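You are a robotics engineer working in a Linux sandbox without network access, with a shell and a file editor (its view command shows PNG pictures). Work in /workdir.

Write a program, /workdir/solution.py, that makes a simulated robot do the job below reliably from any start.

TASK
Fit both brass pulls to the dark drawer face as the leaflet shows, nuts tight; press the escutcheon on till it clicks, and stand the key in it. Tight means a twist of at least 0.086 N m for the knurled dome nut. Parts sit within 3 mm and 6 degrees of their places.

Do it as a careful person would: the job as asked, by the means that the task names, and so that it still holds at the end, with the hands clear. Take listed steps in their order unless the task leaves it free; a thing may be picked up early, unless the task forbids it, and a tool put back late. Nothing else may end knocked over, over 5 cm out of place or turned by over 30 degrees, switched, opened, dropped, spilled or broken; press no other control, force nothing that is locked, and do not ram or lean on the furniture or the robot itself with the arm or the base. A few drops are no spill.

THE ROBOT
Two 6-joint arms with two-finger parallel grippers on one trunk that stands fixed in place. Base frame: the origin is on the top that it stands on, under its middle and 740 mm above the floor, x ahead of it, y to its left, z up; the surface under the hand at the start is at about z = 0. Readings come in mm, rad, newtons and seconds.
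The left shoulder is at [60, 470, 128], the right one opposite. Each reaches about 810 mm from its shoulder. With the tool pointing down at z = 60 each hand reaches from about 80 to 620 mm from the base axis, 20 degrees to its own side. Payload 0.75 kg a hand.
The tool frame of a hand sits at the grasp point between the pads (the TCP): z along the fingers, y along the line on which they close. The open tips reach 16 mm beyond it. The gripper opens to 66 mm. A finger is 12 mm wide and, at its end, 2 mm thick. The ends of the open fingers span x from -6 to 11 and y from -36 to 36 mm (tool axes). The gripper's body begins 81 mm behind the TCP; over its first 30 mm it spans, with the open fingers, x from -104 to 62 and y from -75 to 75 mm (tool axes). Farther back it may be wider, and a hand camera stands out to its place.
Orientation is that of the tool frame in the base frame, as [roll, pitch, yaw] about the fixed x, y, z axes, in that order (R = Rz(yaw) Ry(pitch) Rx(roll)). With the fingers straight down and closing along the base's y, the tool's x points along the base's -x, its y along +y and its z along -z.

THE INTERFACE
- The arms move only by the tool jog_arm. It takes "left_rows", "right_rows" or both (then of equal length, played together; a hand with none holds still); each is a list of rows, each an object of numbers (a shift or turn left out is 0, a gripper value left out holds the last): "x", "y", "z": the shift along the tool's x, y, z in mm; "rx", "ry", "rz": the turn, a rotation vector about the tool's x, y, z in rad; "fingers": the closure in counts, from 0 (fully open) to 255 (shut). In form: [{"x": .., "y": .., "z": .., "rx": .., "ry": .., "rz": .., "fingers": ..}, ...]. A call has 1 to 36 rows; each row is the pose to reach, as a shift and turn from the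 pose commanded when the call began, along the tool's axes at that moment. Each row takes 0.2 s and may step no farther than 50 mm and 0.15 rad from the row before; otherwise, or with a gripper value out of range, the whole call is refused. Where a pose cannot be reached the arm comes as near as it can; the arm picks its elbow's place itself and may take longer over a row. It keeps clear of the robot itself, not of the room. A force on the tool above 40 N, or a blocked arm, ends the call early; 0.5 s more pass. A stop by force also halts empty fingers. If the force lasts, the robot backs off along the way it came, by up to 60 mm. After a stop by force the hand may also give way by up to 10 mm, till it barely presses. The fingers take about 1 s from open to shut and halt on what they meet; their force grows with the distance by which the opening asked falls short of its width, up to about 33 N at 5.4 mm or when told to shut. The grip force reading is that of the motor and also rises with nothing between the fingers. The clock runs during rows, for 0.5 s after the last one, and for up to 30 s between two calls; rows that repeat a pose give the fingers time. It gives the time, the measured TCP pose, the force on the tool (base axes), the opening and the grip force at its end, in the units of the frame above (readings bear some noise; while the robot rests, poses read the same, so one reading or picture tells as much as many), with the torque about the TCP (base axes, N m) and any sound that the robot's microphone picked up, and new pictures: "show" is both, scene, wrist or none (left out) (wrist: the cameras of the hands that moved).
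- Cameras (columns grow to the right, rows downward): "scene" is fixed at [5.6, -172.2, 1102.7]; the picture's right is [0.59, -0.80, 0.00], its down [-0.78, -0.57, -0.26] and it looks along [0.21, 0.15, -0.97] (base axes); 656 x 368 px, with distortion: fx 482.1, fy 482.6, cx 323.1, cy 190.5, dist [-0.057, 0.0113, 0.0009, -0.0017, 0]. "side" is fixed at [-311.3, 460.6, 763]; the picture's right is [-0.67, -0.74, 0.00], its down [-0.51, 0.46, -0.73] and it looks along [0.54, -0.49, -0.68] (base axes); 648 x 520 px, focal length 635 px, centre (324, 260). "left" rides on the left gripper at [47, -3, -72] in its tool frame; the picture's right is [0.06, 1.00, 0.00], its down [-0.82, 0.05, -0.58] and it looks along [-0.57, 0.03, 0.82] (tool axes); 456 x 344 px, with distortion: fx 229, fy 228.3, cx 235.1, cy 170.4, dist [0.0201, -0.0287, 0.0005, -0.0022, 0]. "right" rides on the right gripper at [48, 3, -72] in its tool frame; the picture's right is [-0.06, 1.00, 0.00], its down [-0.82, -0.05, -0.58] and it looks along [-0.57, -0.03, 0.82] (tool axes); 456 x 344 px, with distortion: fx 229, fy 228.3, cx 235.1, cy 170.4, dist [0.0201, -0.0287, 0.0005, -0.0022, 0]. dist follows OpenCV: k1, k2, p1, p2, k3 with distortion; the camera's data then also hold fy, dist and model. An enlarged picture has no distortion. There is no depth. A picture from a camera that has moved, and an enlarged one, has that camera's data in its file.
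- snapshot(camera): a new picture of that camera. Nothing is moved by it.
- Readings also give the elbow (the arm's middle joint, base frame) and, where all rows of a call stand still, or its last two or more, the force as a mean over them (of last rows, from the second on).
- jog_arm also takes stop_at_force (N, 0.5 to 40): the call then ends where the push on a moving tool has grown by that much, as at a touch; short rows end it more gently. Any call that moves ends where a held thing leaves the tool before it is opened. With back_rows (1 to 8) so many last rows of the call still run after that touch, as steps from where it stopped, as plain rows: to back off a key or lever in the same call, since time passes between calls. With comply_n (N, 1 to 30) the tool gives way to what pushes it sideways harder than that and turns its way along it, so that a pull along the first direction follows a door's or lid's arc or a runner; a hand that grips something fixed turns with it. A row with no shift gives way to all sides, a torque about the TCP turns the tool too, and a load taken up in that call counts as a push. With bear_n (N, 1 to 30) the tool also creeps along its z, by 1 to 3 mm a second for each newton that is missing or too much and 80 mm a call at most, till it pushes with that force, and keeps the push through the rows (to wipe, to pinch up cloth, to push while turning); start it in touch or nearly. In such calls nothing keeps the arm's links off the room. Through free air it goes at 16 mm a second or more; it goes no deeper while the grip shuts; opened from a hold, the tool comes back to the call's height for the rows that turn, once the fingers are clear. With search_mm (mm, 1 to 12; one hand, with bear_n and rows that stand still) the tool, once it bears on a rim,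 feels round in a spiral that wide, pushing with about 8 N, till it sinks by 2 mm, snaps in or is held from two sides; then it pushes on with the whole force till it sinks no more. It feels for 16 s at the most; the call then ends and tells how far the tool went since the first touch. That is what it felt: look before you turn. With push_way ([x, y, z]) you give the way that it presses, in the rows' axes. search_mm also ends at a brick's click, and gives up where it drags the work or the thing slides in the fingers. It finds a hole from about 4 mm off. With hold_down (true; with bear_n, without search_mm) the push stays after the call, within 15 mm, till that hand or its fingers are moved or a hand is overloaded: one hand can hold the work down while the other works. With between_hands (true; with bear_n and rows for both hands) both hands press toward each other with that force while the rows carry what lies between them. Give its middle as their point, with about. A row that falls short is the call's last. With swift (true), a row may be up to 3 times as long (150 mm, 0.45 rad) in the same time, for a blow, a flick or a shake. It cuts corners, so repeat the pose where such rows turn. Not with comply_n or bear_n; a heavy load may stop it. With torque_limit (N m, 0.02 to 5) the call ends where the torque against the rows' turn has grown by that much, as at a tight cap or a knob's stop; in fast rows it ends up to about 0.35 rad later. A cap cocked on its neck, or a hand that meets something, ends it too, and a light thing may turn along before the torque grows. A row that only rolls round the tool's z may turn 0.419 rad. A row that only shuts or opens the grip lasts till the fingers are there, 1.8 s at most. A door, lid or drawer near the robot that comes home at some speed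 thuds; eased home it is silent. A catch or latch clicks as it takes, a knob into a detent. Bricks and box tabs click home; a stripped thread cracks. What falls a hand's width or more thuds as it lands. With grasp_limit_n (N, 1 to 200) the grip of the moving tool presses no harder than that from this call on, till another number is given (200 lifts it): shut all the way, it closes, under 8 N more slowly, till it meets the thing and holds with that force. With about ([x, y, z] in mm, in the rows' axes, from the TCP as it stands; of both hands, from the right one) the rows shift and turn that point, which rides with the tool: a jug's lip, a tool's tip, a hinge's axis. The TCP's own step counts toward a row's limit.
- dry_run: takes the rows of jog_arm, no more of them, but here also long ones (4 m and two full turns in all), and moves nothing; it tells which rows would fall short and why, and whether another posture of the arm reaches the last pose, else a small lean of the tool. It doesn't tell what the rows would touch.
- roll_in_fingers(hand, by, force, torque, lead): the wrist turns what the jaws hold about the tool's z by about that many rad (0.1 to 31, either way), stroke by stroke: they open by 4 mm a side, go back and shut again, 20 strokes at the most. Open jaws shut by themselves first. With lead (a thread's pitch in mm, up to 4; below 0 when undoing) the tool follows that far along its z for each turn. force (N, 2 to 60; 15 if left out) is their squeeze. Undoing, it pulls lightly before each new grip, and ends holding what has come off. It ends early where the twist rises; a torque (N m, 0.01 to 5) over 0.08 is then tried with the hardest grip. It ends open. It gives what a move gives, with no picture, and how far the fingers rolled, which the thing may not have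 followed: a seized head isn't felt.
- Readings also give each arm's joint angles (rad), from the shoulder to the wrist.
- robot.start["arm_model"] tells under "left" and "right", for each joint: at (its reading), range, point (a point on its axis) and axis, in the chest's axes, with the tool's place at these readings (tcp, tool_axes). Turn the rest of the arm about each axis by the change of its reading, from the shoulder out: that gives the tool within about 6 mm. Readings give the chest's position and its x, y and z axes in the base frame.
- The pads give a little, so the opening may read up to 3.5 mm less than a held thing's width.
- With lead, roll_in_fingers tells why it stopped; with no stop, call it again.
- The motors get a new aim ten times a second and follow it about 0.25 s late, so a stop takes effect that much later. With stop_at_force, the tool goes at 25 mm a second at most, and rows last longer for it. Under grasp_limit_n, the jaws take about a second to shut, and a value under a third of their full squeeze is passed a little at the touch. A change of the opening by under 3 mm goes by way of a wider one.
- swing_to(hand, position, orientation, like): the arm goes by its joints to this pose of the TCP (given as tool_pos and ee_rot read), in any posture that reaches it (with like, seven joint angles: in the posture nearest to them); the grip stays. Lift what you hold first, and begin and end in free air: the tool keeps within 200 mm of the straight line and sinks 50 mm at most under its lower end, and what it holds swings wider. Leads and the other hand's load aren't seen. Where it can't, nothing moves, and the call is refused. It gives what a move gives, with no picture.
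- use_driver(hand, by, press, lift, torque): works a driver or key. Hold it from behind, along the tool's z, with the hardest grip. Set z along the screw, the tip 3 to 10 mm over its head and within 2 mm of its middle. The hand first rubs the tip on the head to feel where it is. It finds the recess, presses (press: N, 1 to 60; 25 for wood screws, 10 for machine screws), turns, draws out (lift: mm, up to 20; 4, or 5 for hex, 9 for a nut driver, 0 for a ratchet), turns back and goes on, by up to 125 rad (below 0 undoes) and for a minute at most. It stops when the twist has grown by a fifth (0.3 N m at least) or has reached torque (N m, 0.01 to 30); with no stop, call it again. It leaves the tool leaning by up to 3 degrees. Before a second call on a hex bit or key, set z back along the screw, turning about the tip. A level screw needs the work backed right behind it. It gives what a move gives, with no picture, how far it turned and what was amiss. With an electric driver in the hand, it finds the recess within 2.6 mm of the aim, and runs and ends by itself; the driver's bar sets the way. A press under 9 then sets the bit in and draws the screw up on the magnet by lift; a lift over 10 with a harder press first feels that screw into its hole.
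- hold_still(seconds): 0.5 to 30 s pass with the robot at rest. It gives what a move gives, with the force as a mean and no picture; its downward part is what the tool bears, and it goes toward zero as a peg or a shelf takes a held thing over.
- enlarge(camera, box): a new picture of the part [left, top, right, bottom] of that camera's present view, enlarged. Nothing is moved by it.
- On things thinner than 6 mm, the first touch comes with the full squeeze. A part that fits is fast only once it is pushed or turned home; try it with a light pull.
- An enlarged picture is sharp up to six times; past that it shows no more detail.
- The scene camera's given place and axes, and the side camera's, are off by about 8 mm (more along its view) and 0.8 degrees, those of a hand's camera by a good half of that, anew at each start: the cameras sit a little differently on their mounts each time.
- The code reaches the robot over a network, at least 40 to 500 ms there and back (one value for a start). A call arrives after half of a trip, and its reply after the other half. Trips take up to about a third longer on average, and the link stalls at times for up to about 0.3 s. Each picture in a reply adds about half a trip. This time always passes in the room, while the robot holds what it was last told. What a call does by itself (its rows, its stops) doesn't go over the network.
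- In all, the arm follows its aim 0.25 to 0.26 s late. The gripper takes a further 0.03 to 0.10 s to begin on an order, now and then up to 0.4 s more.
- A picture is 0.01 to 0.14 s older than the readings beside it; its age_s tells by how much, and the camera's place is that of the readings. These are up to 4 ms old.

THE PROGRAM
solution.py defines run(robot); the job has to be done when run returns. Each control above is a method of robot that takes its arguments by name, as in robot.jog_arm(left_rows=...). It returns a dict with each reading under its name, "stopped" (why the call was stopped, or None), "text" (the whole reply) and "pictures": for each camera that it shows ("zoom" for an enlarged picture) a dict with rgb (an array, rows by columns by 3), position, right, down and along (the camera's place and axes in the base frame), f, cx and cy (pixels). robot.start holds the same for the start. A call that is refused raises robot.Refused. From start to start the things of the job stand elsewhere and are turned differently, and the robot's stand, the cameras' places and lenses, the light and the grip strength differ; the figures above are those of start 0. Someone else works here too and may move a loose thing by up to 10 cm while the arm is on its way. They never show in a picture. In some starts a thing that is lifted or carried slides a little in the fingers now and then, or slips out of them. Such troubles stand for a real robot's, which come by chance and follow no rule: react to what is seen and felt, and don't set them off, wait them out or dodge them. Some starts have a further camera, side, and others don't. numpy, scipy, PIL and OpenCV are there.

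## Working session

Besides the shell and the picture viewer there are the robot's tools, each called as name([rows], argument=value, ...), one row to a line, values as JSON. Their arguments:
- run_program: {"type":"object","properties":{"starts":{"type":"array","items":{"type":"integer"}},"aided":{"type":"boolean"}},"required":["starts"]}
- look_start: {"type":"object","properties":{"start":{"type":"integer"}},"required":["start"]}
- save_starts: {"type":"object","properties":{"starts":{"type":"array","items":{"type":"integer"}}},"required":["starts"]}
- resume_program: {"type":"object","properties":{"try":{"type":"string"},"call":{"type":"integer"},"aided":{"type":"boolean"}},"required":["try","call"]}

Start 0 reads:
time_s: 0.0
left_tool_pos: [341.8, 85.1, 229.5]
left_ee_rot: [3.122, -0.014, 3.136]
left_contact_force: [0.1, 0.7, -1.1]
left_torque: [0.03, 0.02, 0.01]
left_finger_gap: 65.9
left_gripper_force: 0.1
left_joint angles: [0.939, 0.464, 0.0, 0.906, 0.0, 1.794, 0.932]
left_elbow: [169.4, 320.7, 368.5]
right_tool_pos: [290.0, -203.1, 309.4]
right_ee_rot: [-3.126, -0.014, -3.136]
right_contact_force: [-0.2, 0.2, 0.6]
right_torque: [-0.02, -0.01, 0.01]
right_finger_gap: 65.9
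right_gripper_force: 0.1
right_joint angles: [0.86, 0.028, 0.0, 1.262, 0.0, 1.871, 0.853]
right_elbow: [103.6, -417.4, 425.7]
chest position: [-0.0, -0.1, 127.9]
chest axes: [[1.0, 0.0, 0.0], [0.0, 1.0, 0.0], [0.0, 0.0, 1.0]]
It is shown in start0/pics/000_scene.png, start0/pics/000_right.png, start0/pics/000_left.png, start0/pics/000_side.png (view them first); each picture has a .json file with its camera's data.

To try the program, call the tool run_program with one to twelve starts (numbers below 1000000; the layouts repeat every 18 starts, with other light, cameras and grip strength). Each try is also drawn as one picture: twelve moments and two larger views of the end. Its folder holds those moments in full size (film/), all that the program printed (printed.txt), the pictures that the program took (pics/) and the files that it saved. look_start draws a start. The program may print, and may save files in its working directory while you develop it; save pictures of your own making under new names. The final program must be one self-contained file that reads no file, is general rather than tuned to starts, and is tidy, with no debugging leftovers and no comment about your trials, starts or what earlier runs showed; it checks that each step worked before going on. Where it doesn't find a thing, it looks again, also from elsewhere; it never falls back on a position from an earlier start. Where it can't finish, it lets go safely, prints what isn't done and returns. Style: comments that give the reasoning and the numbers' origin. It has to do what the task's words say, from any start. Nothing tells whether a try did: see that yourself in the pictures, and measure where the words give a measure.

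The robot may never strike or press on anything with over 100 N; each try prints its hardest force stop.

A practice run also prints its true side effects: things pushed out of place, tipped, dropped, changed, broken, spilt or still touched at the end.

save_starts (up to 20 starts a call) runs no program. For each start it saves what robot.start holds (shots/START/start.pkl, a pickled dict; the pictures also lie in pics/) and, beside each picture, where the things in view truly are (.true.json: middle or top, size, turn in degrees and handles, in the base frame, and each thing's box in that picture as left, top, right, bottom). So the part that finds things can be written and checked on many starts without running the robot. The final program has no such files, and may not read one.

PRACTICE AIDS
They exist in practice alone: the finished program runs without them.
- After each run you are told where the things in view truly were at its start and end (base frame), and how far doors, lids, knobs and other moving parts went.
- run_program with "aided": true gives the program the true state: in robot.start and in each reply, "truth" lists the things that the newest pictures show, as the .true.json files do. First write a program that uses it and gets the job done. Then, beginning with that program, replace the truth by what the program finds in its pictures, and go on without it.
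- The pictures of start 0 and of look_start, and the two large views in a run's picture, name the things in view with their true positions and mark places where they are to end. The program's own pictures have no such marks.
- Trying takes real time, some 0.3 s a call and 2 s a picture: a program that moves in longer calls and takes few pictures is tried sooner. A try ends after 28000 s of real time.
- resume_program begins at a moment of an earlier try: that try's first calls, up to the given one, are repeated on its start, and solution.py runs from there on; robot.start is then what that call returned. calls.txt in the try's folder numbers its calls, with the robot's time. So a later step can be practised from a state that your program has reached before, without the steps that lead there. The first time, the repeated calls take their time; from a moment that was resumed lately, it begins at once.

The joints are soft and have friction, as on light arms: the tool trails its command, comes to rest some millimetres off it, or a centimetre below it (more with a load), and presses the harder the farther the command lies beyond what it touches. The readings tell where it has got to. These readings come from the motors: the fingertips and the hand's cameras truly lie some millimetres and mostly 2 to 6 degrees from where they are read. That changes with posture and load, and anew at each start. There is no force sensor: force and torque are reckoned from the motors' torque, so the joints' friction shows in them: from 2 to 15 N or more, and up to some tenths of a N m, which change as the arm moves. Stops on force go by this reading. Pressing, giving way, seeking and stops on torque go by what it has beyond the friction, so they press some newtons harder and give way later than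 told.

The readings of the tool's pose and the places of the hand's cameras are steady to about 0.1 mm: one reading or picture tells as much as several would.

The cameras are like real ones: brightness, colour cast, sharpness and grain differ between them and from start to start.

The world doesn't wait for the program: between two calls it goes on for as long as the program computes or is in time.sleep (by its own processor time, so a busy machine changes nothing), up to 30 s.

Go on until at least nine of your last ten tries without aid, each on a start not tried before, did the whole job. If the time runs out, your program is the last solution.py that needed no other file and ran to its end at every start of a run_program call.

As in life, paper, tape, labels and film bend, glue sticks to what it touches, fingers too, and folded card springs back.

```bash
cd /workdir; ls -laR . | head -50; for f in start0/pics/*.json; do echo $f; cat $f; echo; done; nproc; free -g; python3 -c "import cv2, scipy, numpy; print(cv2.__version__, scipy.__version__, numpy.__version__)"
```

```text
.:
total 16
drwxr-xr-x  4 agent agent 4096 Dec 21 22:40 .
drwxr-xr-x 22 root  root  4096 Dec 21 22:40 ..
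drwxr-xr-x  2 agent agent 4096 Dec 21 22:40 pics
drwxr-xr-x  3 agent agent 4096 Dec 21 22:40 start0

./pics:
total 8
drwxr-xr-x 2 agent agent 4096 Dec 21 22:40 .
drwxr-xr-x 4 agent agent 4096 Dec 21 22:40 ..

./start0:
total 12
drwxr-xr-x 3 agent agent 4096 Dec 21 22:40 .
drwxr-xr-x 4 agent agent 4096 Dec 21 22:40 ..
drwxr-xr-x 2 agent agent 4096 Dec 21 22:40 pics

./start0/pics:
total 1204
drwxr-xr-x 2 agent agent   4096 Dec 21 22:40 .
drwxr-xr-x 3 agent agent   4096 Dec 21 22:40 ..
-rw-r--r-- 1 agent agent    272 Jan  1  1970 000_left.json
-rw-r--r-- 1 agent agent 192134 Jan  1  1970 000_left.png
-rw-r--r-- 1 agent agent    276 Jan  1  1970 000_right.json
-rw-r--r-- 1 agent agent 200654 Jan  1  1970 000_right.png
-rw-r--r-- 1 agent agent    271 Jan  1  1970 000_scene.json
-rw-r--r-- 1 agent agent 335638 Jan  1  1970 000_scene.png
-rw-r--r-- 1 agent agent    197 Jan  1  1970 000_side.json
-rw-r--r-- 1 agent agent 477937 Jan  1  1970 000_side.png
start0/pics/000_left.json
{"position": [295.9, 80.5, 301.2], "right": [-0.0533, 0.9983, 0.0197], "down": [0.8252, 0.033, 0.5639], "along": [0.5623, 0.0462, -0.8257], "f": 229.0, "cx": 235.1, "cy": 170.4, "fy": 228.3, "dist": [0.0201, -0.0287, 0.0005, -0.0022, 0], "model": "radial", "age_s": 0.118}
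start0/pics/000_right.json
{"position": [243.2, -199.6, 382.6], "right": [0.0558, 0.9984, -0.0157], "down": [0.8252, -0.0372, 0.5637], "along": [0.562, -0.0444, -0.8259], "f": 229.0, "cx": 235.1, "cy": 170.4, "fy": 228.3, "dist": [0.0201, -0.0287, 0.0005, -0.0022, 0], "model": "radial", "age_s": 0.119}
start0/pics/000_scene.json
{"position": [5.6, -172.2, 1102.7], "right": [0.594, -0.8045, 0.0], "down": [-0.7774, -0.574, -0.2571], "along": [0.2068, 0.1527, -0.9664], "f": 482.1, "cx": 323.1, "cy": 190.5, "fy": 482.6, "dist": [-0.057, 0.0113, 0.0009, -0.0017, 0], "model": "radial", "age_s": 0.101}
start0/pics/000_side.json
{"position": [-311.3, 460.6, 763.0], "right": [-0.6697, -0.7427, 0.0], "down": [-0.5058, 0.4561, -0.7322], "along": [0.5438, -0.4903, -0.6811], "f": 634.7, "cx": 324.0, "cy": 260.0, "age_s": 0.105}
2
               total        used        free      shared  buff/cache   available
Mem:               3           0           3           0           0           3
Swap:              0           0           0
4.12.0 1.16.1 2.3.5
```

View /workdir/start0/pics/000_scene.png

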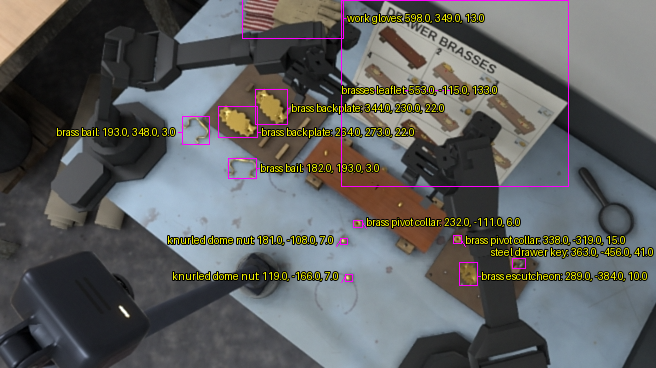

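View /workdir/start0/pics/000_side.png

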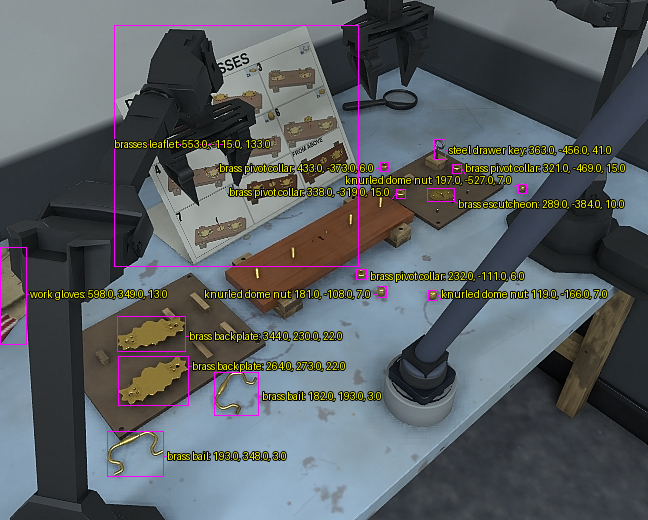

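View /workdir/start0/pics/000_left.png

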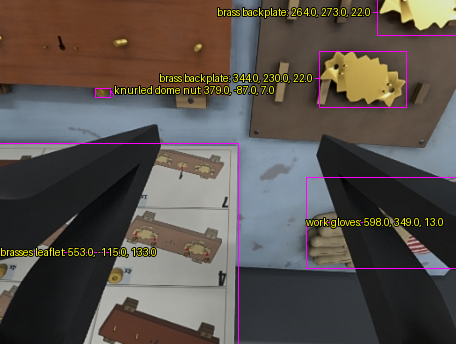

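View /workdir/start0/pics/000_right.png

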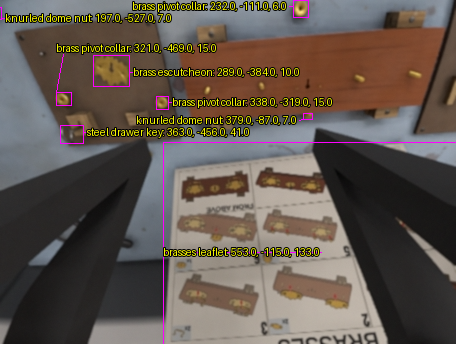

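save_starts(starts=[0,1,2,3,4,5,6,7,8,9,10,11,12,13,14,15,16,17])

```text
shots/0: start.pkl, pics/000_scene.true.json, pics/000_right.true.json, pics/000_left.true.json, pics/000_side.true.json
shots/1: start.pkl, pics/000_scene.true.json, pics/000_right.true.json, pics/000_left.true.json, pics/000_side.true.json
shots/2: start.pkl, pics/000_scene.true.json, pics/000_right.true.json, pics/000_left.true.json, pics/000_side.true.json
shots/3: start.pkl, pics/000_scene.true.json, pics/000_right.true.json, pics/000_left.true.json, pics/000_side.true.json
shots/4: start.pkl, pics/000_scene.true.json, pics/000_right.true.json, pics/000_left.true.json, pics/000_side.true.json
shots/5: start.pkl, pics/000_scene.true.json, pics/000_right.true.json, pics/000_left.true.json, pics/000_side.true.json
shots/6: start.pkl, pics/000_scene.true.json, pics/000_right.true.json, pics/000_left.true.json, pics/000_side.true.json
shots/7: start.pkl, pics/000_scene.true.json, pics/000_right.true.json, pics/000_left.true.json, pics/000_side.true.json
shots/8: start.pkl, pics/000_scene.true.json, pics/000_right.true.json, pics/000_left.true.json, pics/000_side.true.json
shots/9: start.pkl, pics/000_scene.true.json, pics/000_right.true.json, pics/000_left.true.json, pics/000_side.true.json
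shots/10: start.pkl, pics/000_scene.true.json, pics/000_right.true.json, pics/000_left.true.json, pics/000_side.true.json
shots/11: start.pkl, pics/000_scene.true.json, pics/000_right.true.json, pics/000_left.true.json, pics/000_side.true.json
shots/12: start.pkl, pics/000_scene.true.json, pics/000_right.true.json, pics/000_left.true.json, pics/000_side.true.json
shots/13: start.pkl, pics/000_scene.true.json, pics/000_right.true.json, pics/000_left.true.json, pics/000_side.true.json
shots/14: start.pkl, pics/000_scene.true.json, pics/000_right.true.json, pics/000_left.true.json, pics/000_side.true.json
shots/15: start.pkl, pics/000_scene.true.json, pics/000_right.true.json, pics/000_left.true.json, pics/000_side.true.json
shots/16: start.pkl, pics/000_scene.true.json, pics/000_right.true.json, pics/000_left.true.json, pics/000_side.true.json
shots/17: start.pkl, pics/000_scene.true.json, pics/000_right.true.json, pics/000_left.true.json, pics/000_side.true.json
```

```bash
cd /workdir; ls -R shots/0; cat shots/0/pics/000_scene.true.json; echo; cat shots/0/pics/000_side.true.json; python3 -c "
import pickle
d=pickle.load(open('shots/0/start.pkl','rb'))
for k,v in d.items():
    if k=='pictures':
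        for c,p in v.items(): print(c,{a:(b.shape if hasattr(b,'shape') else b) for a,b in p.items()})
    else: print(k,repr(v))
"
```

```text
shots/0:
pics
start.pkl

shots/0/pics:
000_left.json
000_left.png
000_left.true.json
000_right.json
000_right.png
000_right.true.json
000_scene.json
000_scene.png
000_scene.true.json
000_side.json
000_side.png
000_side.true.json
{"time_s": 0.0, "things": [{"name": "brass backplate", "centre": [264.0, 273.0, 22.0], "size": [100.0, 50.0, 6.0], "yaw": -91.0, "tilt": 0, "foot_top_z": [19.0, 25.0], "box": [218, 106, 257, 137]}, {"name": "brass bail", "centre": [182.0, 193.0, 3.0], "size": [72.0, 45.0, 8.0], "yaw": 118.0, "tilt": 3, "foot_top_z": [-2.0, 9.0], "box": [228, 158, 256, 178]}, {"name": "brass backplate", "centre": [344.0, 230.0, 22.0], "size": [100.0, 50.0, 6.0], "yaw": -106.0, "tilt": 0, "foot_top_z": [19.0, 25.0], "box": [255, 89, 287, 124]}, {"name": "brass bail", "centre": [193.0, 348.0, 3.0], "size": [72.0, 45.0, 8.0], "yaw": 79.0, "tilt": 3, "foot_top_z": [-2.0, 9.0], "box": [182, 116, 209, 144]}, {"name": "brass pivot collar", "centre": [232.0, -111.0, 6.0], "size": [18.0, 18.0, 12.0], "yaw": 123.0, "tilt": 0, "foot_top_z": [0.0, 13.0], "box": [353, 220, 362, 227]}, {"name": "brass pivot collar", "centre": [338.0, -319.0, 15.0], "size": [18.0, 18.0, 12.0], "yaw": -172.0, "tilt": 0, "foot_top_z": [9.0, 22.0], "box": [453, 235, 461, 243]}, {"name": "brass pivot collar", "centre": [433.0, -373.0, 6.0], "size": [18.0, 18.0, 12.0], "yaw": 175.0, "tilt": 0, "foot_top_z": [0.0, 13.0]}, {"name": "brass pivot collar", "centre": [321.0, -469.0, 15.0], "size": [18.0, 18.0, 12.0], "yaw": -122.0, "tilt": 0, "foot_top_z": [9.0, 22.0]}, {"name": "steel drawer key", "centre": [363.0, -456.0, 41.0], "size": [5.0, 26.0, 59.0], "yaw":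 -90.0, "tilt": 4, "foot_top_z": [11.0, 71.0], "box": [512, 258, 525, 268]}, {"name": "knurled dome nut", "centre": [379.0, -87.0, 7.0], "size": [15.0, 15.0, 14.0], "yaw": -153.0, "tilt": 0, "foot_top_z": [0.0, 14.0]}, {"name": "knurled dome nut", "centre": [181.0, -108.0, 7.0], "size": [15.0, 15.0, 14.0], "yaw": -96.0, "tilt": 0, "foot_top_z": [0.0, 14.0], "box": [340, 238, 347, 244]}, {"name": "knurled dome nut", "centre": [119.0, -166.0, 7.0], "size": [15.0, 15.0, 14.0], "yaw": 129.0, "tilt": 0, "foot_top_z": [0.0, 14.0], "box": [345, 274, 352, 281]}, {"name": "knurled dome nut", "centre": [197.0, -527.0, 7.0], "size": [15.0, 15.0, 14.0], "yaw": -42.0, "tilt": 0, "foot_top_z": [0.0, 14.0]}, {"name": "brass escutcheon", "centre": [289.0, -384.0, 10.0], "size": [46.0, 37.0, 2.0], "yaw": -112.0, "tilt": 0, "foot_top_z": [9.0, 11.0], "box": [459, 262, 477, 285]}, {"name": "brasses leaflet", "centre": [553.0, -115.0, 133.0], "size": [420.0, 193.0, 265.0], "yaw": -87.0, "tilt": 0, "foot_top_z": [0.0, 265.0], "box": [341, 0, 568, 186]}, {"name": "work gloves", "centre": [598.0, 349.0, 13.0], "size": [270.0, 161.0, 26.0], "yaw": -70.0, "tilt": 0, "foot_top_z": [0.0, 26.0], "box": [242, -6, 343, 38]}]}
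{"time_s": 0.0, "things": [{"name": "brass backplate", "centre": [264.0, 273.0, 22.0], "size": [100.0, 50.0, 6.0], "yaw": -91.0, "tilt": 0, "foot_top_z": [19.0, 25.0], "box": [118, 356, 188, 405]}, {"name": "brass bail", "centre": [182.0, 193.0, 3.0], "size": [72.0, 45.0, 8.0], "yaw": 118.0, "tilt": 3, "foot_top_z": [-2.0, 9.0], "box": [214, 372, 258, 415]}, {"name": "brass backplate", "centre": [344.0, 230.0, 22.0], "size": [100.0, 50.0, 6.0], "yaw": -106.0, "tilt": 0, "foot_top_z": [19.0, 25.0], "box": [117, 316, 185, 351]}, {"name": "brass bail", "centre": [193.0, 348.0, 3.0], "size": [72.0, 45.0, 8.0], "yaw": 79.0, "tilt": 3, "foot_top_z": [-2.0, 9.0], "box": [107, 431, 163, 476]}, {"name": "brass pivot collar", "centre": [232.0, -111.0, 6.0], "size": [18.0, 18.0, 12.0], "yaw": 123.0, "tilt": 0, "foot_top_z": [0.0, 13.0], "box": [356, 269, 366, 279]}, {"name": "brass pivot collar", "centre": [338.0, -319.0, 15.0], "size": [18.0, 18.0, 12.0], "yaw": -172.0, "tilt": 0, "foot_top_z": [9.0, 22.0], "box": [396, 189, 405, 198]}, {"name": "brass pivot collar", "centre": [433.0, -373.0, 6.0], "size": [18.0, 18.0, 12.0], "yaw": 175.0, "tilt": 0, "foot_top_z": [0.0, 13.0], "box": [380, 162, 388, 171]}, {"name": "brass pivot collar", "centre": [321.0, -469.0, 15.0], "size": [18.0, 18.0, 12.0], "yaw": -122.0, "tilt": 0, "foot_top_z": [9.0, 22.0], "box": [452, 164, 461, 173]}, {"name": "steel drawer key", "centre": [363.0, -456.0, 41.0], "size": [5.0, 26.0, 59.0], "yaw": -90.0, "tilt": 4, "foot_top_z": [11.0, 71.0], "box": [434, 139, 445, 159]}, {"name": "knurled dome nut", "centre": [379.0, -87.0, 7.0], "size": [15.0, 15.0, 14.0], "yaw": -153.0, "tilt": 0, "foot_top_z": [0.0, 14.0]}, {"name": "knurled dome nut", "centre": [181.0, -108.0, 7.0], "size": [15.0, 15.0, 14.0], "yaw":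 -96.0, "tilt": 0, "foot_top_z": [0.0, 14.0], "box": [377, 286, 386, 297]}, {"name": "knurled dome nut", "centre": [119.0, -166.0, 7.0], "size": [15.0, 15.0, 14.0], "yaw": 129.0, "tilt": 0, "foot_top_z": [0.0, 14.0], "box": [428, 290, 437, 300]}, {"name": "knurled dome nut", "centre": [197.0, -527.0, 7.0], "size": [15.0, 15.0, 14.0], "yaw": -42.0, "tilt": 0, "foot_top_z": [0.0, 14.0], "box": [518, 184, 526, 193]}, {"name": "brass escutcheon", "centre": [289.0, -384.0, 10.0], "size": [46.0, 37.0, 2.0], "yaw": -112.0, "tilt": 0, "foot_top_z": [9.0, 11.0], "box": [427, 188, 454, 201]}, {"name": "brasses leaflet", "centre": [553.0, -115.0, 133.0], "size": [420.0, 193.0, 265.0], "yaw": -87.0, "tilt": 0, "foot_top_z": [0.0, 265.0], "box": [114, 25, 358, 266]}, {"name": "work gloves", "centre": [598.0, 349.0, 13.0], "size": [270.0, 161.0, 26.0], "yaw": -70.0, "tilt": 0, "foot_top_z": [0.0, 26.0], "box": [0, 247, 26, 344]}]}stopped None
text 'time_s: 0.0\nleft_tool_pos: [341.8, 85.1, 229.5]\nleft_ee_rot: [3.122, -0.014, 3.136]\nleft_contact_force: [0.1, 0.7, -1.1]\nleft_torque: [0.03, 0.02, 0.01]\nleft_finger_gap: 65.9\nleft_gripper_force: 0.1\nleft_joint angles: [0.939, 0.464, 0.0, 0.906, 0.0, 1.794, 0.932]\nleft_elbow: [169.4, 320.7, 368.5]\nright_tool_pos: [290.0, -203.1, 309.4]\nright_ee_rot: [-3.126, -0.014, -3.136]\nright_contact_force: [-0.2, 0.2, 0.6]\nright_torque: [-0.02, -0.01, 0.01]\nright_finger_gap: 65.9\nright_gripper_force: 0.1\nright_joint angles: [0.86, 0.028, 0.0, 1.262, 0.0, 1.871, 0.853]\nright_elbow: [103.6, -417.4, 425.7]\nchest position: [-0.0, -0.1, 127.9]\nchest axes: [[1.0, 0.0, 0.0], [0.0, 1.0, 0.0], [0.0, 0.0, 1.0]]'
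time_s 0.0
left_tool_pos [341.8, 85.1, 229.5]
left_ee_rot [3.122, -0.014, 3.136]
left_contact_force [0.1, 0.7, -1.1]
left_torque [0.03, 0.02, 0.01]
left_finger_gap 65.9
left_gripper_force 0.1
left_joint angles [0.939, 0.464, 0.0, 0.906, 0.0, 1.794, 0.932]
left_elbow [169.4, 320.7, 368.5]
right_tool_pos [290.0, -203.1, 309.4]
right_ee_rot [-3.126, -0.014, -3.136]
right_contact_force [-0.2, 0.2, 0.6]
right_torque [-0.02, -0.01, 0.01]
right_finger_gap 65.9
right_gripper_force 0.1
right_joint angles [0.86, 0.028, 0.0, 1.262, 0.0, 1.871, 0.853]
right_elbow [103.6, -417.4, 425.7]
chest position [-0.0, -0.1, 127.9]
chest axes [[1.0, 0.0, 0.0], [0.0, 1.0, 0.0], [0.0, 0.0, 1.0]]
scene {'position': (3,), 'right': (3,), 'down': (3,), 'along': (3,), 'f': 482.1, 'cx': 323.1, 'cy': 190.5, 'fy': 482.6, 'dist': (5,), 'model': 'radial', 'age_s': 0.101, 'rgb': (368, 656, 3)}
right {'position': (3,), 'right': (3,), 'down': (3,), 'along': (3,), 'f': 229.0, 'cx': 235.1, 'cy': 170.4, 'fy': 228.3, 'dist': (5,), 'model': 'radial', 'age_s': 0.119, 'rgb': (344, 456, 3)}
left {'position': (3,), 'right': (3,), 'down': (3,), 'along': (3,), 'f': 229.0, 'cx': 235.1, 'cy': 170.4, 'fy': 228.3, 'dist': (5,), 'model': 'radial', 'age_s': 0.118, 'rgb': (344, 456, 3)}
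side {'position': (3,), 'right': (3,), 'down': (3,), 'along': (3,), 'f': 634.7, 'cx': 324.0, 'cy': 260.0, 'age_s': 0.105, 'rgb': (520, 648, 3)}
arm_model {'left': {'at': [0.93881, 0.46461, 0.0, 0.906, 0.0, 1.79437, 0.93253], 'range': [[-3.05433, 3.05433], [-1.81514, 1.22173], [0.0, 0.0], [0.03491, 3.10669], [-3.05433, 3.05433], [-1.8326, 2.19911], [-3.05433, 3.05433]], 'point': [[60.0, 470.0, -48.0], [60.0, 470.0, 0.0], [60.0, 470.0, 0.0], [170.8, 318.6, 241.6], [286.6, 160.5, 281.3], [344.5, 81.4, 301.2], [343.1, 83.4, 196.5]], 'axis': [[0.0, 0.0, -1.0], [0.8069, 0.5908, 0.0], [0.0, 0.0, 0.0], [0.8069, 0.5908, 0.0], [-0.5789, 0.7907, -0.1989], [0.8069, 0.5907, -0.0001], [0.0139, -0.0188, 0.9997]], 'slides': [False, False, False, False, False, False, False], 'tcp': [341.8, 85.1, 101.5], 'tool_axes': [[-0.9999, 0.0055, 0.0132], [0.0057, 0.9998, 0.0187], [-0.0131, 0.0188, -0.9997]]}, 'right': {'at': [0.85975, 0.02827, 0.0, 1.26222, 0.0007, 1.87169, 0.85434], 'range': [[-3.05433, 3.05433], [-1.81514, 1.22173], [0.0, 0.0], [0.03491, 3.10669], [-3.05433, 3.05433], [-1.8326, 2.19911], [-3.05433, 3.05433]], 'point': [[60.0, -470.0, -48.0], [60.0, -470.0, 0.0], [60.0, -470.0, 0.0], [104.4, -418.5, 298.2], [229.8, -272.9, 353.5], [292.5, -200.0, 381.2], [291.1, -201.6, 276.5]], 'axis': [[0.0, 0.0, 1.0], [-0.7577, 0.6526, 0.0], [0.0, 0.0, 0.0], [-0.7577, 0.6526, 0.0], [0.6272, 0.7281, 0.2766], [-0.7578, 0.6525, 0.0007], [-0.014, -0.0152, -0.9998]], 'slides': [False, False, False, False, False, False, False], 'tcp': [289.8, -203.1, 181.5], 'tool_axes': [[-0.9999, -0.0047, 0.0133], [-0.0049, 0.9999, -0.0152], [-0.0132, -0.0152, -0.9998]]}}
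```

```bash
cd /workdir; mkdir -p v; python3 -c "
import pickle, numpy as np, cv2
ims=[]
for s in range(18):
    d=pickle.load(open(f'shots/{s}/start.pkl','rb'))
    im=d['pictures']['scene']['rgb'].copy()
    print(s, list(d['pictures']), im.shape, d['pictures']['scene']['position'], d['pictures']['scene']['f'], d['pictures']['left']['rgb'].shape, d['pictures']['left']['f'], d['left_tool_pos'], d['right_tool_pos'], d['arm_model']['left']['point'][1], d['chest position'])
    im=cv2.resize(im,(656,368))
    cv2.putText(im,str(s),(5,25),0,1,(255,255,0),2)
    ims.append(im)
for k in range(3):
    g=np.vstack([np.hstack(ims[k*6+i*2:k*6+i*2+2]) for i in range(3)])
    cv2.imwrite(f'v/scenes{k}.png',g[:,:,::-1])
"
```

```text
0 ['scene', 'right', 'left', 'side'] (368, 656, 3) [   5.6 -172.2 1102.7] 482.1 (344, 456, 3) 229.0 [341.8, 85.1, 229.5] [290.0, -203.1, 309.4] [60.0, 470.0, 0.0] [-0.0, -0.1, 127.9]
1 ['scene', 'right', 'left', 'side'] (368, 656, 3) [-440.  -429.1  756.6] 431.2 (344, 456, 3) 229.0 [329.6, 258.4, 285.7] [286.8, -13.0, 229.1] [60.0, 470.0, 0.0] [-0.0, 0.1, 128.1]
2 ['scene', 'right', 'left', 'side'] (368, 656, 3) [434.9 942.7 343.5] 482.1 (344, 456, 3) 229.0 [327.6, 260.8, 291.2] [284.9, -37.3, 272.1] [60.0, 470.0, 0.0] [0.1, -0.1, 127.8]
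3 ['scene', 'right', 'left', 'side'] (368, 656, 3) [-320.2 -561.2  771.9] 466.1 (344, 456, 3) 229.0 [336.3, 106.8, 229.8] [356.6, -216.3, 231.1] [60.0, 470.0, 0.0] [0.1, -0.1, 128.3]
4 ['scene', 'right', 'left', 'side'] (368, 656, 3) [ -10.3   54.6 1079.6] 482.1 (344, 456, 3) 229.0 [432.7, 364.0, 231.5] [286.7, -17.4, 230.1] [60.0, 470.0, 0.0] [-0.1, -0.0, 127.9]
5 ['scene', 'right', 'left', 'side'] (368, 656, 3) [  54.9   24.8 1110.6] 482.1 (344, 456, 3) 229.0 [318.2, 155.3, 262.6] [326.2, -132.6, 230.7] [60.0, 470.0, 0.0] [0.1, -0.1, 127.9]
6 ['scene', 'right', 'left', 'side'] (368, 656, 3) [ -25.9   30.6 1104.6] 482.1 (344, 456, 3) 229.0 [305.4, 179.1, 269.8] [284.6, -42.5, 269.1] [60.0, 470.0, 0.0] [0.1, -0.1, 127.8]
7 ['scene', 'right', 'left', 'side'] (368, 656, 3) [ 393.8 -208.  1502.1] 458.9 (344, 456, 3) 229.0 [288.5, 0.3, 227.1] [308.2, -283.5, 304.1] [60.0, 470.0, 0.0] [-0.1, 0.1, 127.9]
8 ['scene', 'right', 'left', 'side'] (368, 656, 3) [ 412.7  -96.  1117.7] 413.5 (344, 456, 3) 229.0 [331.1, 123.8, 251.4] [295.9, -192.9, 255.4] [60.0, 470.0, 0.0] [0.0, -0.1, 128.0]
9 ['scene', 'right', 'left', 'side'] (368, 656, 3) [-147.6  200.2 1100.5] 404.0 (344, 456, 3) 229.0 [324.9, 263.6, 258.0] [335.1, -106.4, 230.1] [60.0, 470.0, 0.0] [0.1, -0.1, 128.0]
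10 ['scene', 'right', 'left', 'side'] (368, 656, 3) [394.1 869.1 451.7] 482.1 (344, 456, 3) 229.0 [346.7, 62.8, 229.5] [288.4, -205.6, 301.3] [60.0, 470.0, 0.0] [0.0, -0.0, 127.9]
11 ['scene', 'right', 'left', 'side'] (368, 656, 3) [-114.3  -64.8 1138.4] 434.2 (344, 456, 3) 229.0 [270.3, 229.2, 310.8] [287.7, -4.3, 229.3] [60.0, 470.0, 0.0] [0.3, 0.1, 128.0]
12 ['scene', 'right', 'left', 'side'] (368, 656, 3) [  -3.8   98.8 1147.6] 462.5 (344, 456, 3) 229.0 [303.4, 289.1, 338.2] [286.9, -22.0, 228.9] [60.0, 470.0, 0.0] [-0.1, 0.1, 127.9]
13 ['scene', 'right', 'left', 'side'] (368, 656, 3) [134.5 899.5 319.5] 479.2 (344, 456, 3) 229.0 [312.3, 166.7, 278.6] [331.6, -117.2, 229.9] [60.0, 470.0, 0.0] [0.1, -0.1, 128.1]
14 ['scene', 'right', 'left', 'side'] (368, 656, 3) [-139.     5.2 1103.8] 482.1 (344, 456, 3) 229.0 [323.8, 141.4, 230.5] [325.0, -135.3, 230.7] [60.0, 470.0, 0.0] [-0.1, -0.0, 128.1]
15 ['scene', 'right', 'left', 'side'] (368, 656, 3) [  46.  -196.1 1082.2] 459.8 (344, 456, 3) 229.0 [284.8, 210.6, 311.0] [346.8, -55.6, 229.1] [60.0, 470.0, 0.0] [-0.0, -0.1, 128.0]
16 ['scene', 'right', 'left', 'side'] (368, 656, 3) [ -46.6  -58.3 1173.1] 464.2 (344, 456, 3) 229.0 [358.9, 342.2, 265.9] [395.0, -469.7, 202.3] [60.0, 470.0, 0.0] [0.1, -0.1, 128.1]
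17 ['scene', 'right', 'left', 'side'] (368, 656, 3) [ -37.9  -66.5 1060.3] 482.1 (344, 456, 3) 229.0 [286.5, 24.6, 228.8] [325.9, -261.8, 232.3] [60.0, 470.0, 0.0] [-0.0, -0.0, 128.1]
```

View /workdir/v/scenes0.png

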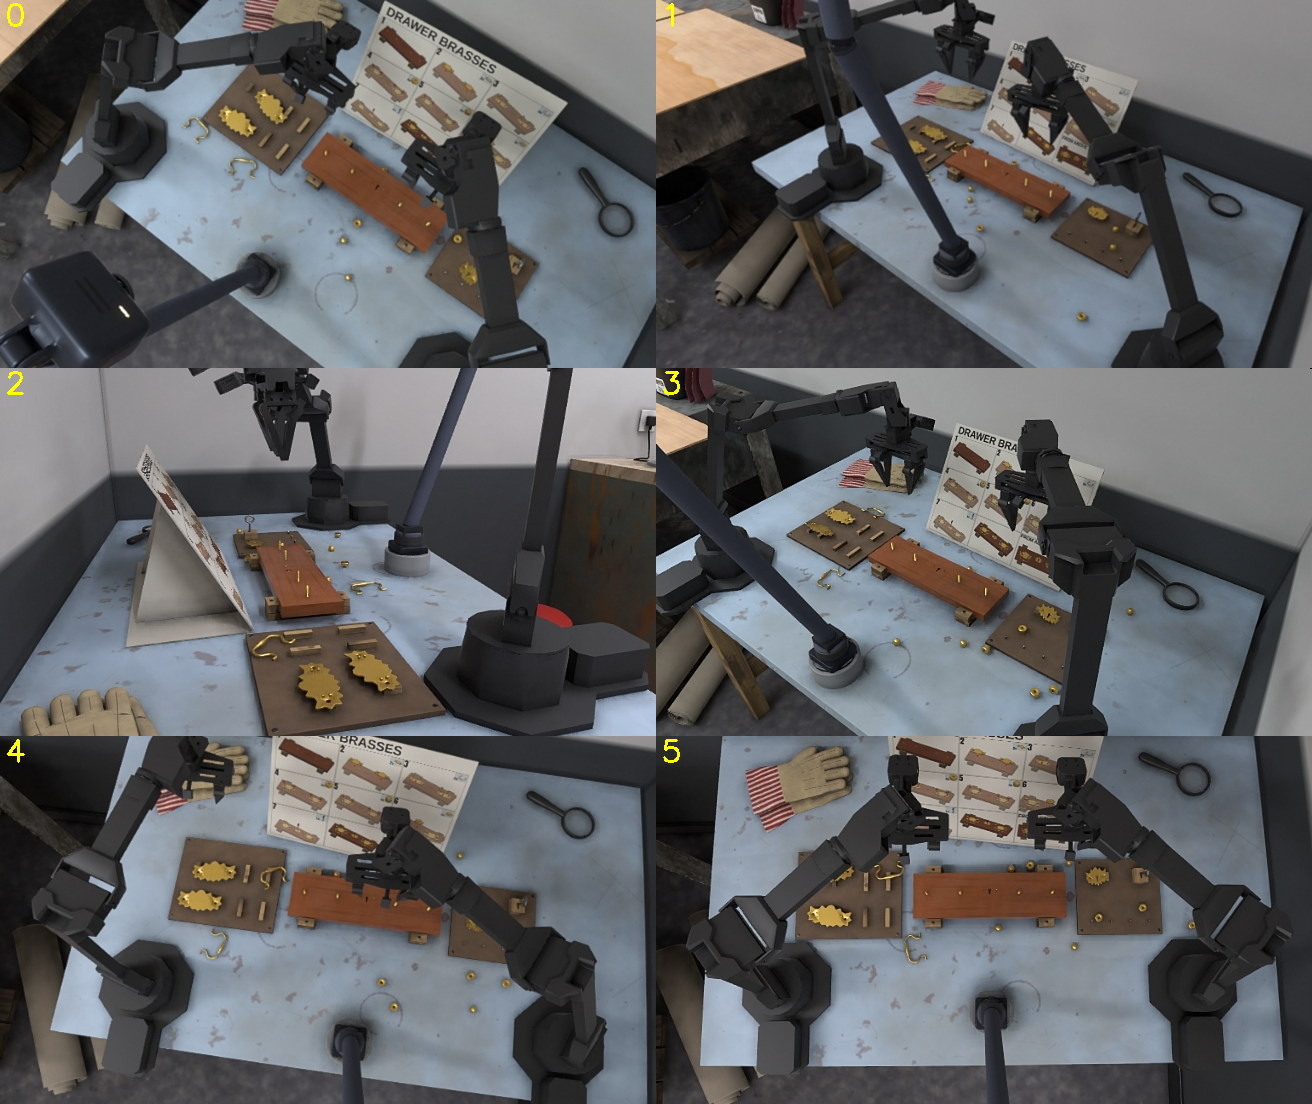

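View /workdir/v/scenes1.png

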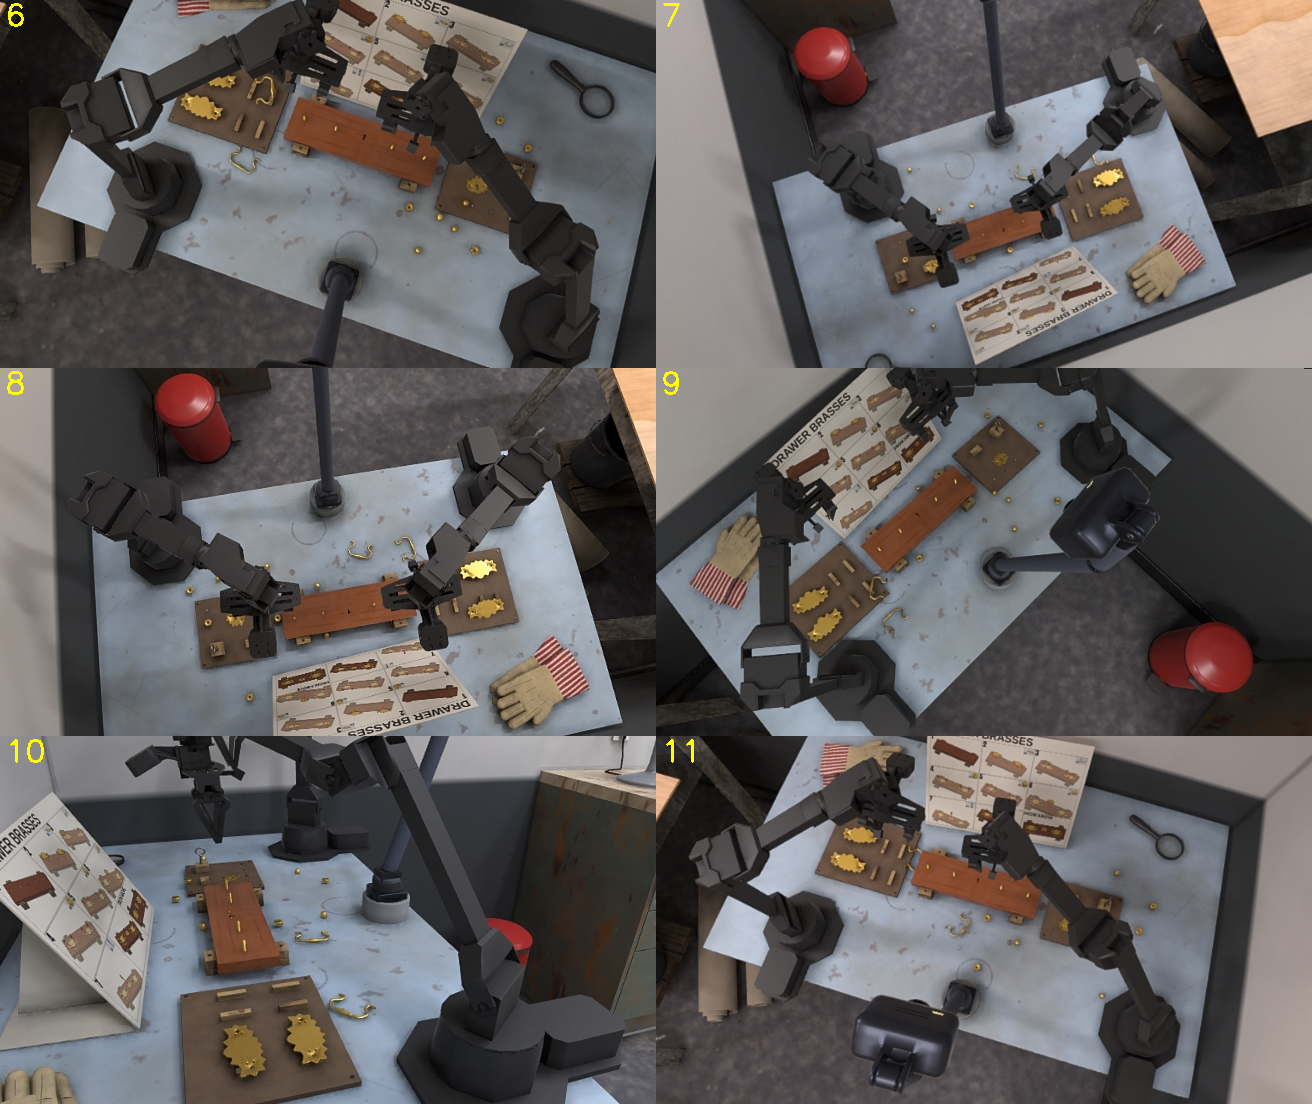

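View /workdir/v/scenes2.png

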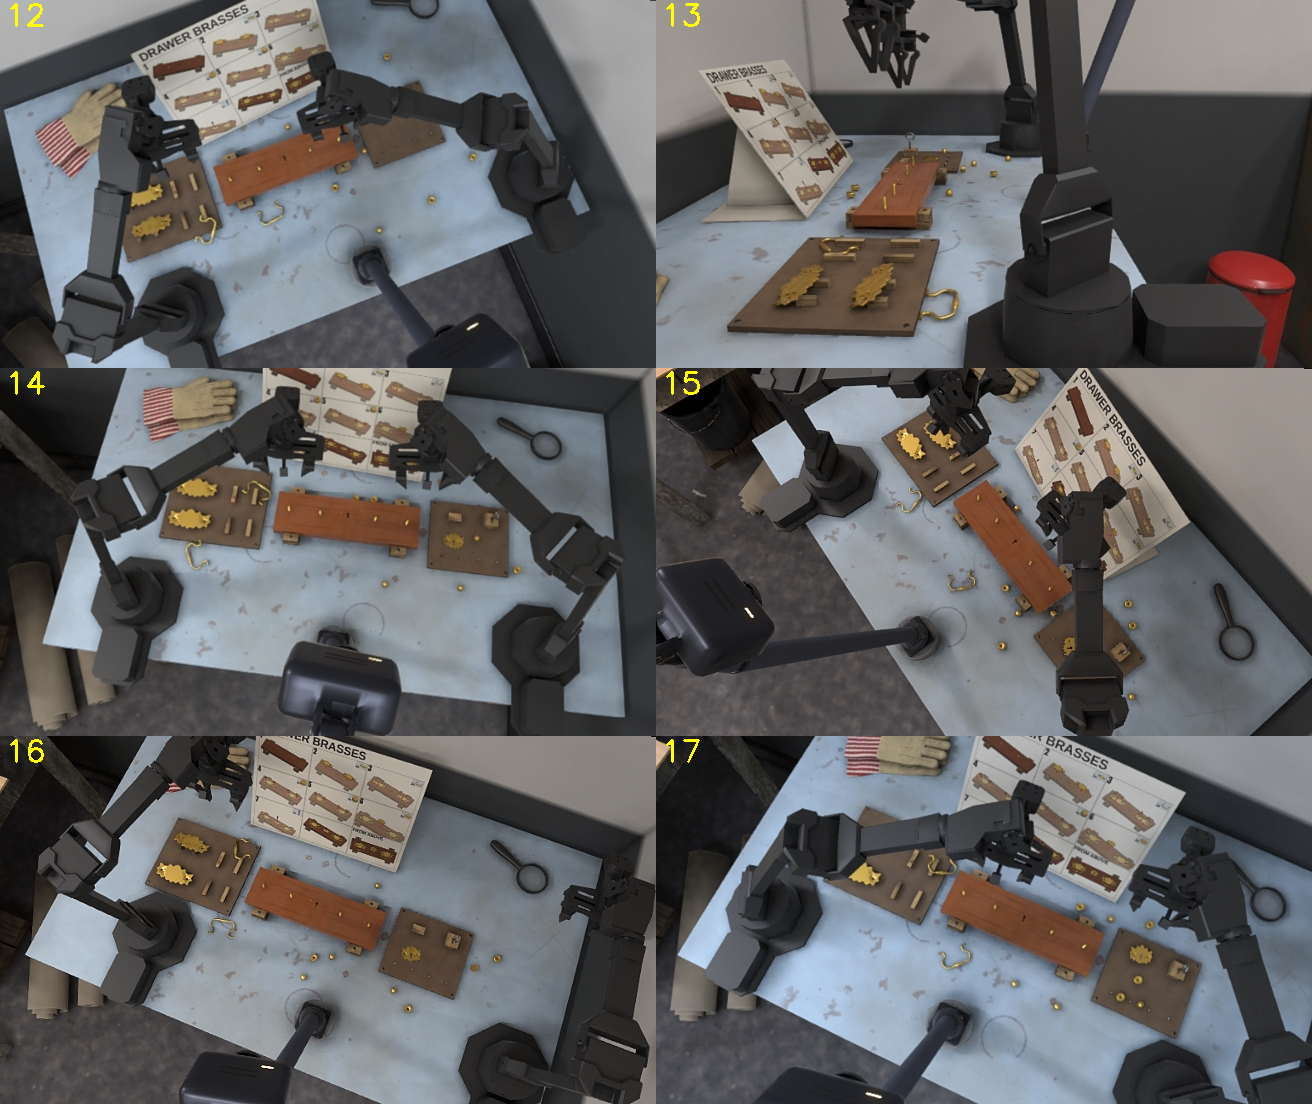

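```bash
cd /workdir; cat > solution.py <<'EOF'
import numpy as np, cv2, pickle
def run(robot):
    s = robot.start
    print(s.keys())
    if 'truth' in s: print(s['truth'])
    r = robot.swing_to(hand='left', position=[300, 450, 280], orientation=[np.pi,0,np.pi])
    print(r['text'])
    r = robot.swing_to(hand='right', position=[300, -450, 280], orientation=[np.pi,0,np.pi])
    print(r['text'])
    r = robot.snapshot(camera='side')
    print(r['text'])
    for box in ([110,20,370,270],[120,60,250,170],[220,40,350,150],[140,140,270,270],[240,110,370,220],[220,190,420,320],[80,270,270,480],[370,130,480,230]):
        r = robot.enlarge(camera='side', box=box)
        print(r['text'], {k:(v.shape if hasattr(v,'shape') and v.ndim==3 else v) for k,v in r['pictures']['zoom'].items()})
    r = robot.snapshot(camera='scene')
    for box in ([340,0,570,190],[340,50,460,150],[420,90,540,190],[295,130,450,250]):
        r = robot.enlarge(camera='scene', box=box)
EOF
```

```text
(no output)
```

run_program(starts=[0], aided=true)

```text
start 0: the program ran to its end; ended at 6 s after 16 calls; force stops 0; side effects: none; picture: runs/002_start0/film.png
truly, at the start (base frame, mm): brass backplate middle [264.0, 273.0, 22.0], turned -91.0 degrees; brass bail middle [182.0, 193.0, 3.0], turned 118.0 degrees; brass backplate middle [344.0, 230.0, 22.0], turned -106.0 degrees; brass bail middle [193.0, 348.0, 3.0], turned 79.0 degrees; brass pivot collar middle [232.0, -111.0, 6.0], turned 123.0 degrees; brass pivot collar middle [338.0, -319.0, 15.0], turned -172.0 degrees; brass pivot collar middle [433.0, -373.0, 6.0], turned 175.0 degrees; brass pivot collar middle [321.0, -469.0, 15.0], turned -122.0 degrees; steel drawer key middle [363.0, -456.0, 41.0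], turned -90.0 degrees; knurled dome nut middle [379.0, -87.0, 7.0], turned -153.0 degrees; knurled dome nut middle [181.0, -108.0, 7.0], turned -96.0 degrees; knurled dome nut middle [119.0, -166.0, 7.0], turned 129.0 degrees; knurled dome nut middle [197.0, -527.0, 7.0], turned -42.0 degrees; brass escutcheon middle [289.0, -384.0, 10.0], turned -112.0 degrees; brasses leaflet middle [553.0, -115.0, 133.0], turned -87.0 degrees; work gloves middle [598.0, 349.0, 13.0], turned -70.0 degrees
truly, at the end (base frame, mm): brass backplate middle [264.0, 273.0, 22.0], turned -91.0 degrees; brass bail middle [182.0, 193.0, 3.0], turned 118.0 degrees; brass backplate middle [344.0, 230.0, 22.0], turned -106.0 degrees; brass bail middle [193.0, 348.0, 3.0], turned 79.0 degrees; brass pivot collar middle [232.0, -111.0, 6.0], turned 123.0 degrees; brass pivot collar middle [338.0, -319.0, 15.0], turned -172.0 degrees; brass pivot collar middle [433.0, -373.0, 6.0], turned 175.0 degrees; brass pivot collar middle [321.0, -469.0, 15.0], turned -122.0 degrees; steel drawer key middle [363.0, -456.0, 41.0], turned -90.0 degrees; knurled dome nut middle [379.0, -87.0, 7.0], turned -153.0 degrees; knurled dome nut middle [181.0, -108.0, 7.0], turned -96.0 degrees; knurled dome nut middle [119.0, -166.0, 7.0], turned 129.0 degrees; knurled dome nut middle [197.0, -527.0, 7.0], turned -42.0 degrees; brass escutcheon middle [289.0, -384.0, 10.0], turned -112.0 degrees; work gloves middle [598.0, 349.0, 13.0], turned -70.0 degrees; magnifying glass middle [630.0, -560.0, 9.0], turned -115.0 degrees
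7.9]
chest axes: [[1.0, 0.0, 0.0], [0.0, 1.0, 0.0], [0.0, 0.0, 1.0]]
taken
2.08 times; it has an f, cx and cy of its own {'position': array([-311.3,  460.6,  763. ]), 'right': array([-0.6697, -0.7427,  0.    ]), 'down': array([-0.5058,  0.4561, -0.7322]), 'along': array([ 0.5438, -0.4903, -0.6811]), 'f': 1320.1, 'cx': 498.7, 'cy': 499.2, 'age_s': 0.118, 'rgb': (520, 648, 3)}
4.73 times; it has an f, cx and cy of its own {'position': array([-311.3,  460.6,  763. ]), 'right': array([-0.6697, -0.7427,  0.    ]), 'down': array([-0.5058,  0.4561, -0.7322]), 'along': array([ 0.5438, -0.4903, -0.6811]), 'f': 3000.3, 'cx': 981.1, 'cy': 945.5, 'age_s': 0.108, 'rgb': (520, 648, 3)}
4.73 times; it has an f, cx and cy of its own {'position': array([-311.3,  460.6,  763. ]), 'right': array([-0.6697, -0.7427,  0.    ]), 'down': array([-0.5058,  0.4561, -0.7322]), 'along': array([ 0.5438, -0.4903, -0.6811]), 'f': 3000.3, 'cx': 508.4, 'cy': 1040.0, 'age_s': 0.125, 'rgb': (520, 648, 3)}
4.00 times; it has an f, cx and cy of its own {'position': array([-311.3,  460.6,  763. ]), 'right': array([-0.6697, -0.7427,  0.    ]), 'down': array([-0.5058,  0.4561, -0.7322]), 'along': array([ 0.5438, -0.4903, -0.6811]), 'f': 2538.7, 'cx': 800.0, 'cy': 480.0, 'age_s': 0.119, 'rgb': (520, 648, 3)}
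4.73 times; it has an f, cx and cy of its own {'position': array([-311.3,  460.6,  763. ]), 'right': array([-0.6697, -0.7427,  0.    ]), 'down': array([-0.5058,  0.4561, -0.7322]), 'along': array([ 0.5438, -0.4903, -0.6811]), 'f': 3000.3, 'cx': 413.8, 'cy': 709.1, 'age_s': 0.113, 'rgb': (520, 648, 3)}
3.24 times; it has an f, cx and cy of its own {'position': array([-311.3,  460.6,  763. ]), 'right': array([-0.6697, -0.7427,  0.    ]), 'down': array([-0.5058,  0.4561, -0.7322]), 'along': array([ 0.5438, -0.4903, -0.6811]), 'f': 2056.3, 'cx': 337.0, 'cy': 276.2, 'age_s': 0.13, 'rgb': (520, 648, 3)}
2.48 times; it has an f, cx and cy of its own {'position': array([-311.3,  460.6,  763. ]), 'right': array([-0.6697, -0.7427,  0.    ]), 'down': array([-0.5058,  0.4561, -0.7322]), 'along': array([ 0.5438, -0.4903, -0.6811]), 'f': 1571.6, 'cx': 693.0, 'cy': -24.8, 'age_s': 0.114, 'rgb': (520, 648, 3)}
5.20 times; it has an f, cx and cy of its own {'position': array([-311.3,  460.6,  763. ]), 'right': array([-0.6697, -0.7427,  0.    ]), 'down': array([-0.5058,  0.4561, -0.7322]), 'along': array([ 0.5438, -0.4903, -0.6811]), 'f': 3300.3, 'cx': -201.2, 'cy': 676.0, 'age_s': 0.131, 'rgb': (520, 648, 3)}
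```

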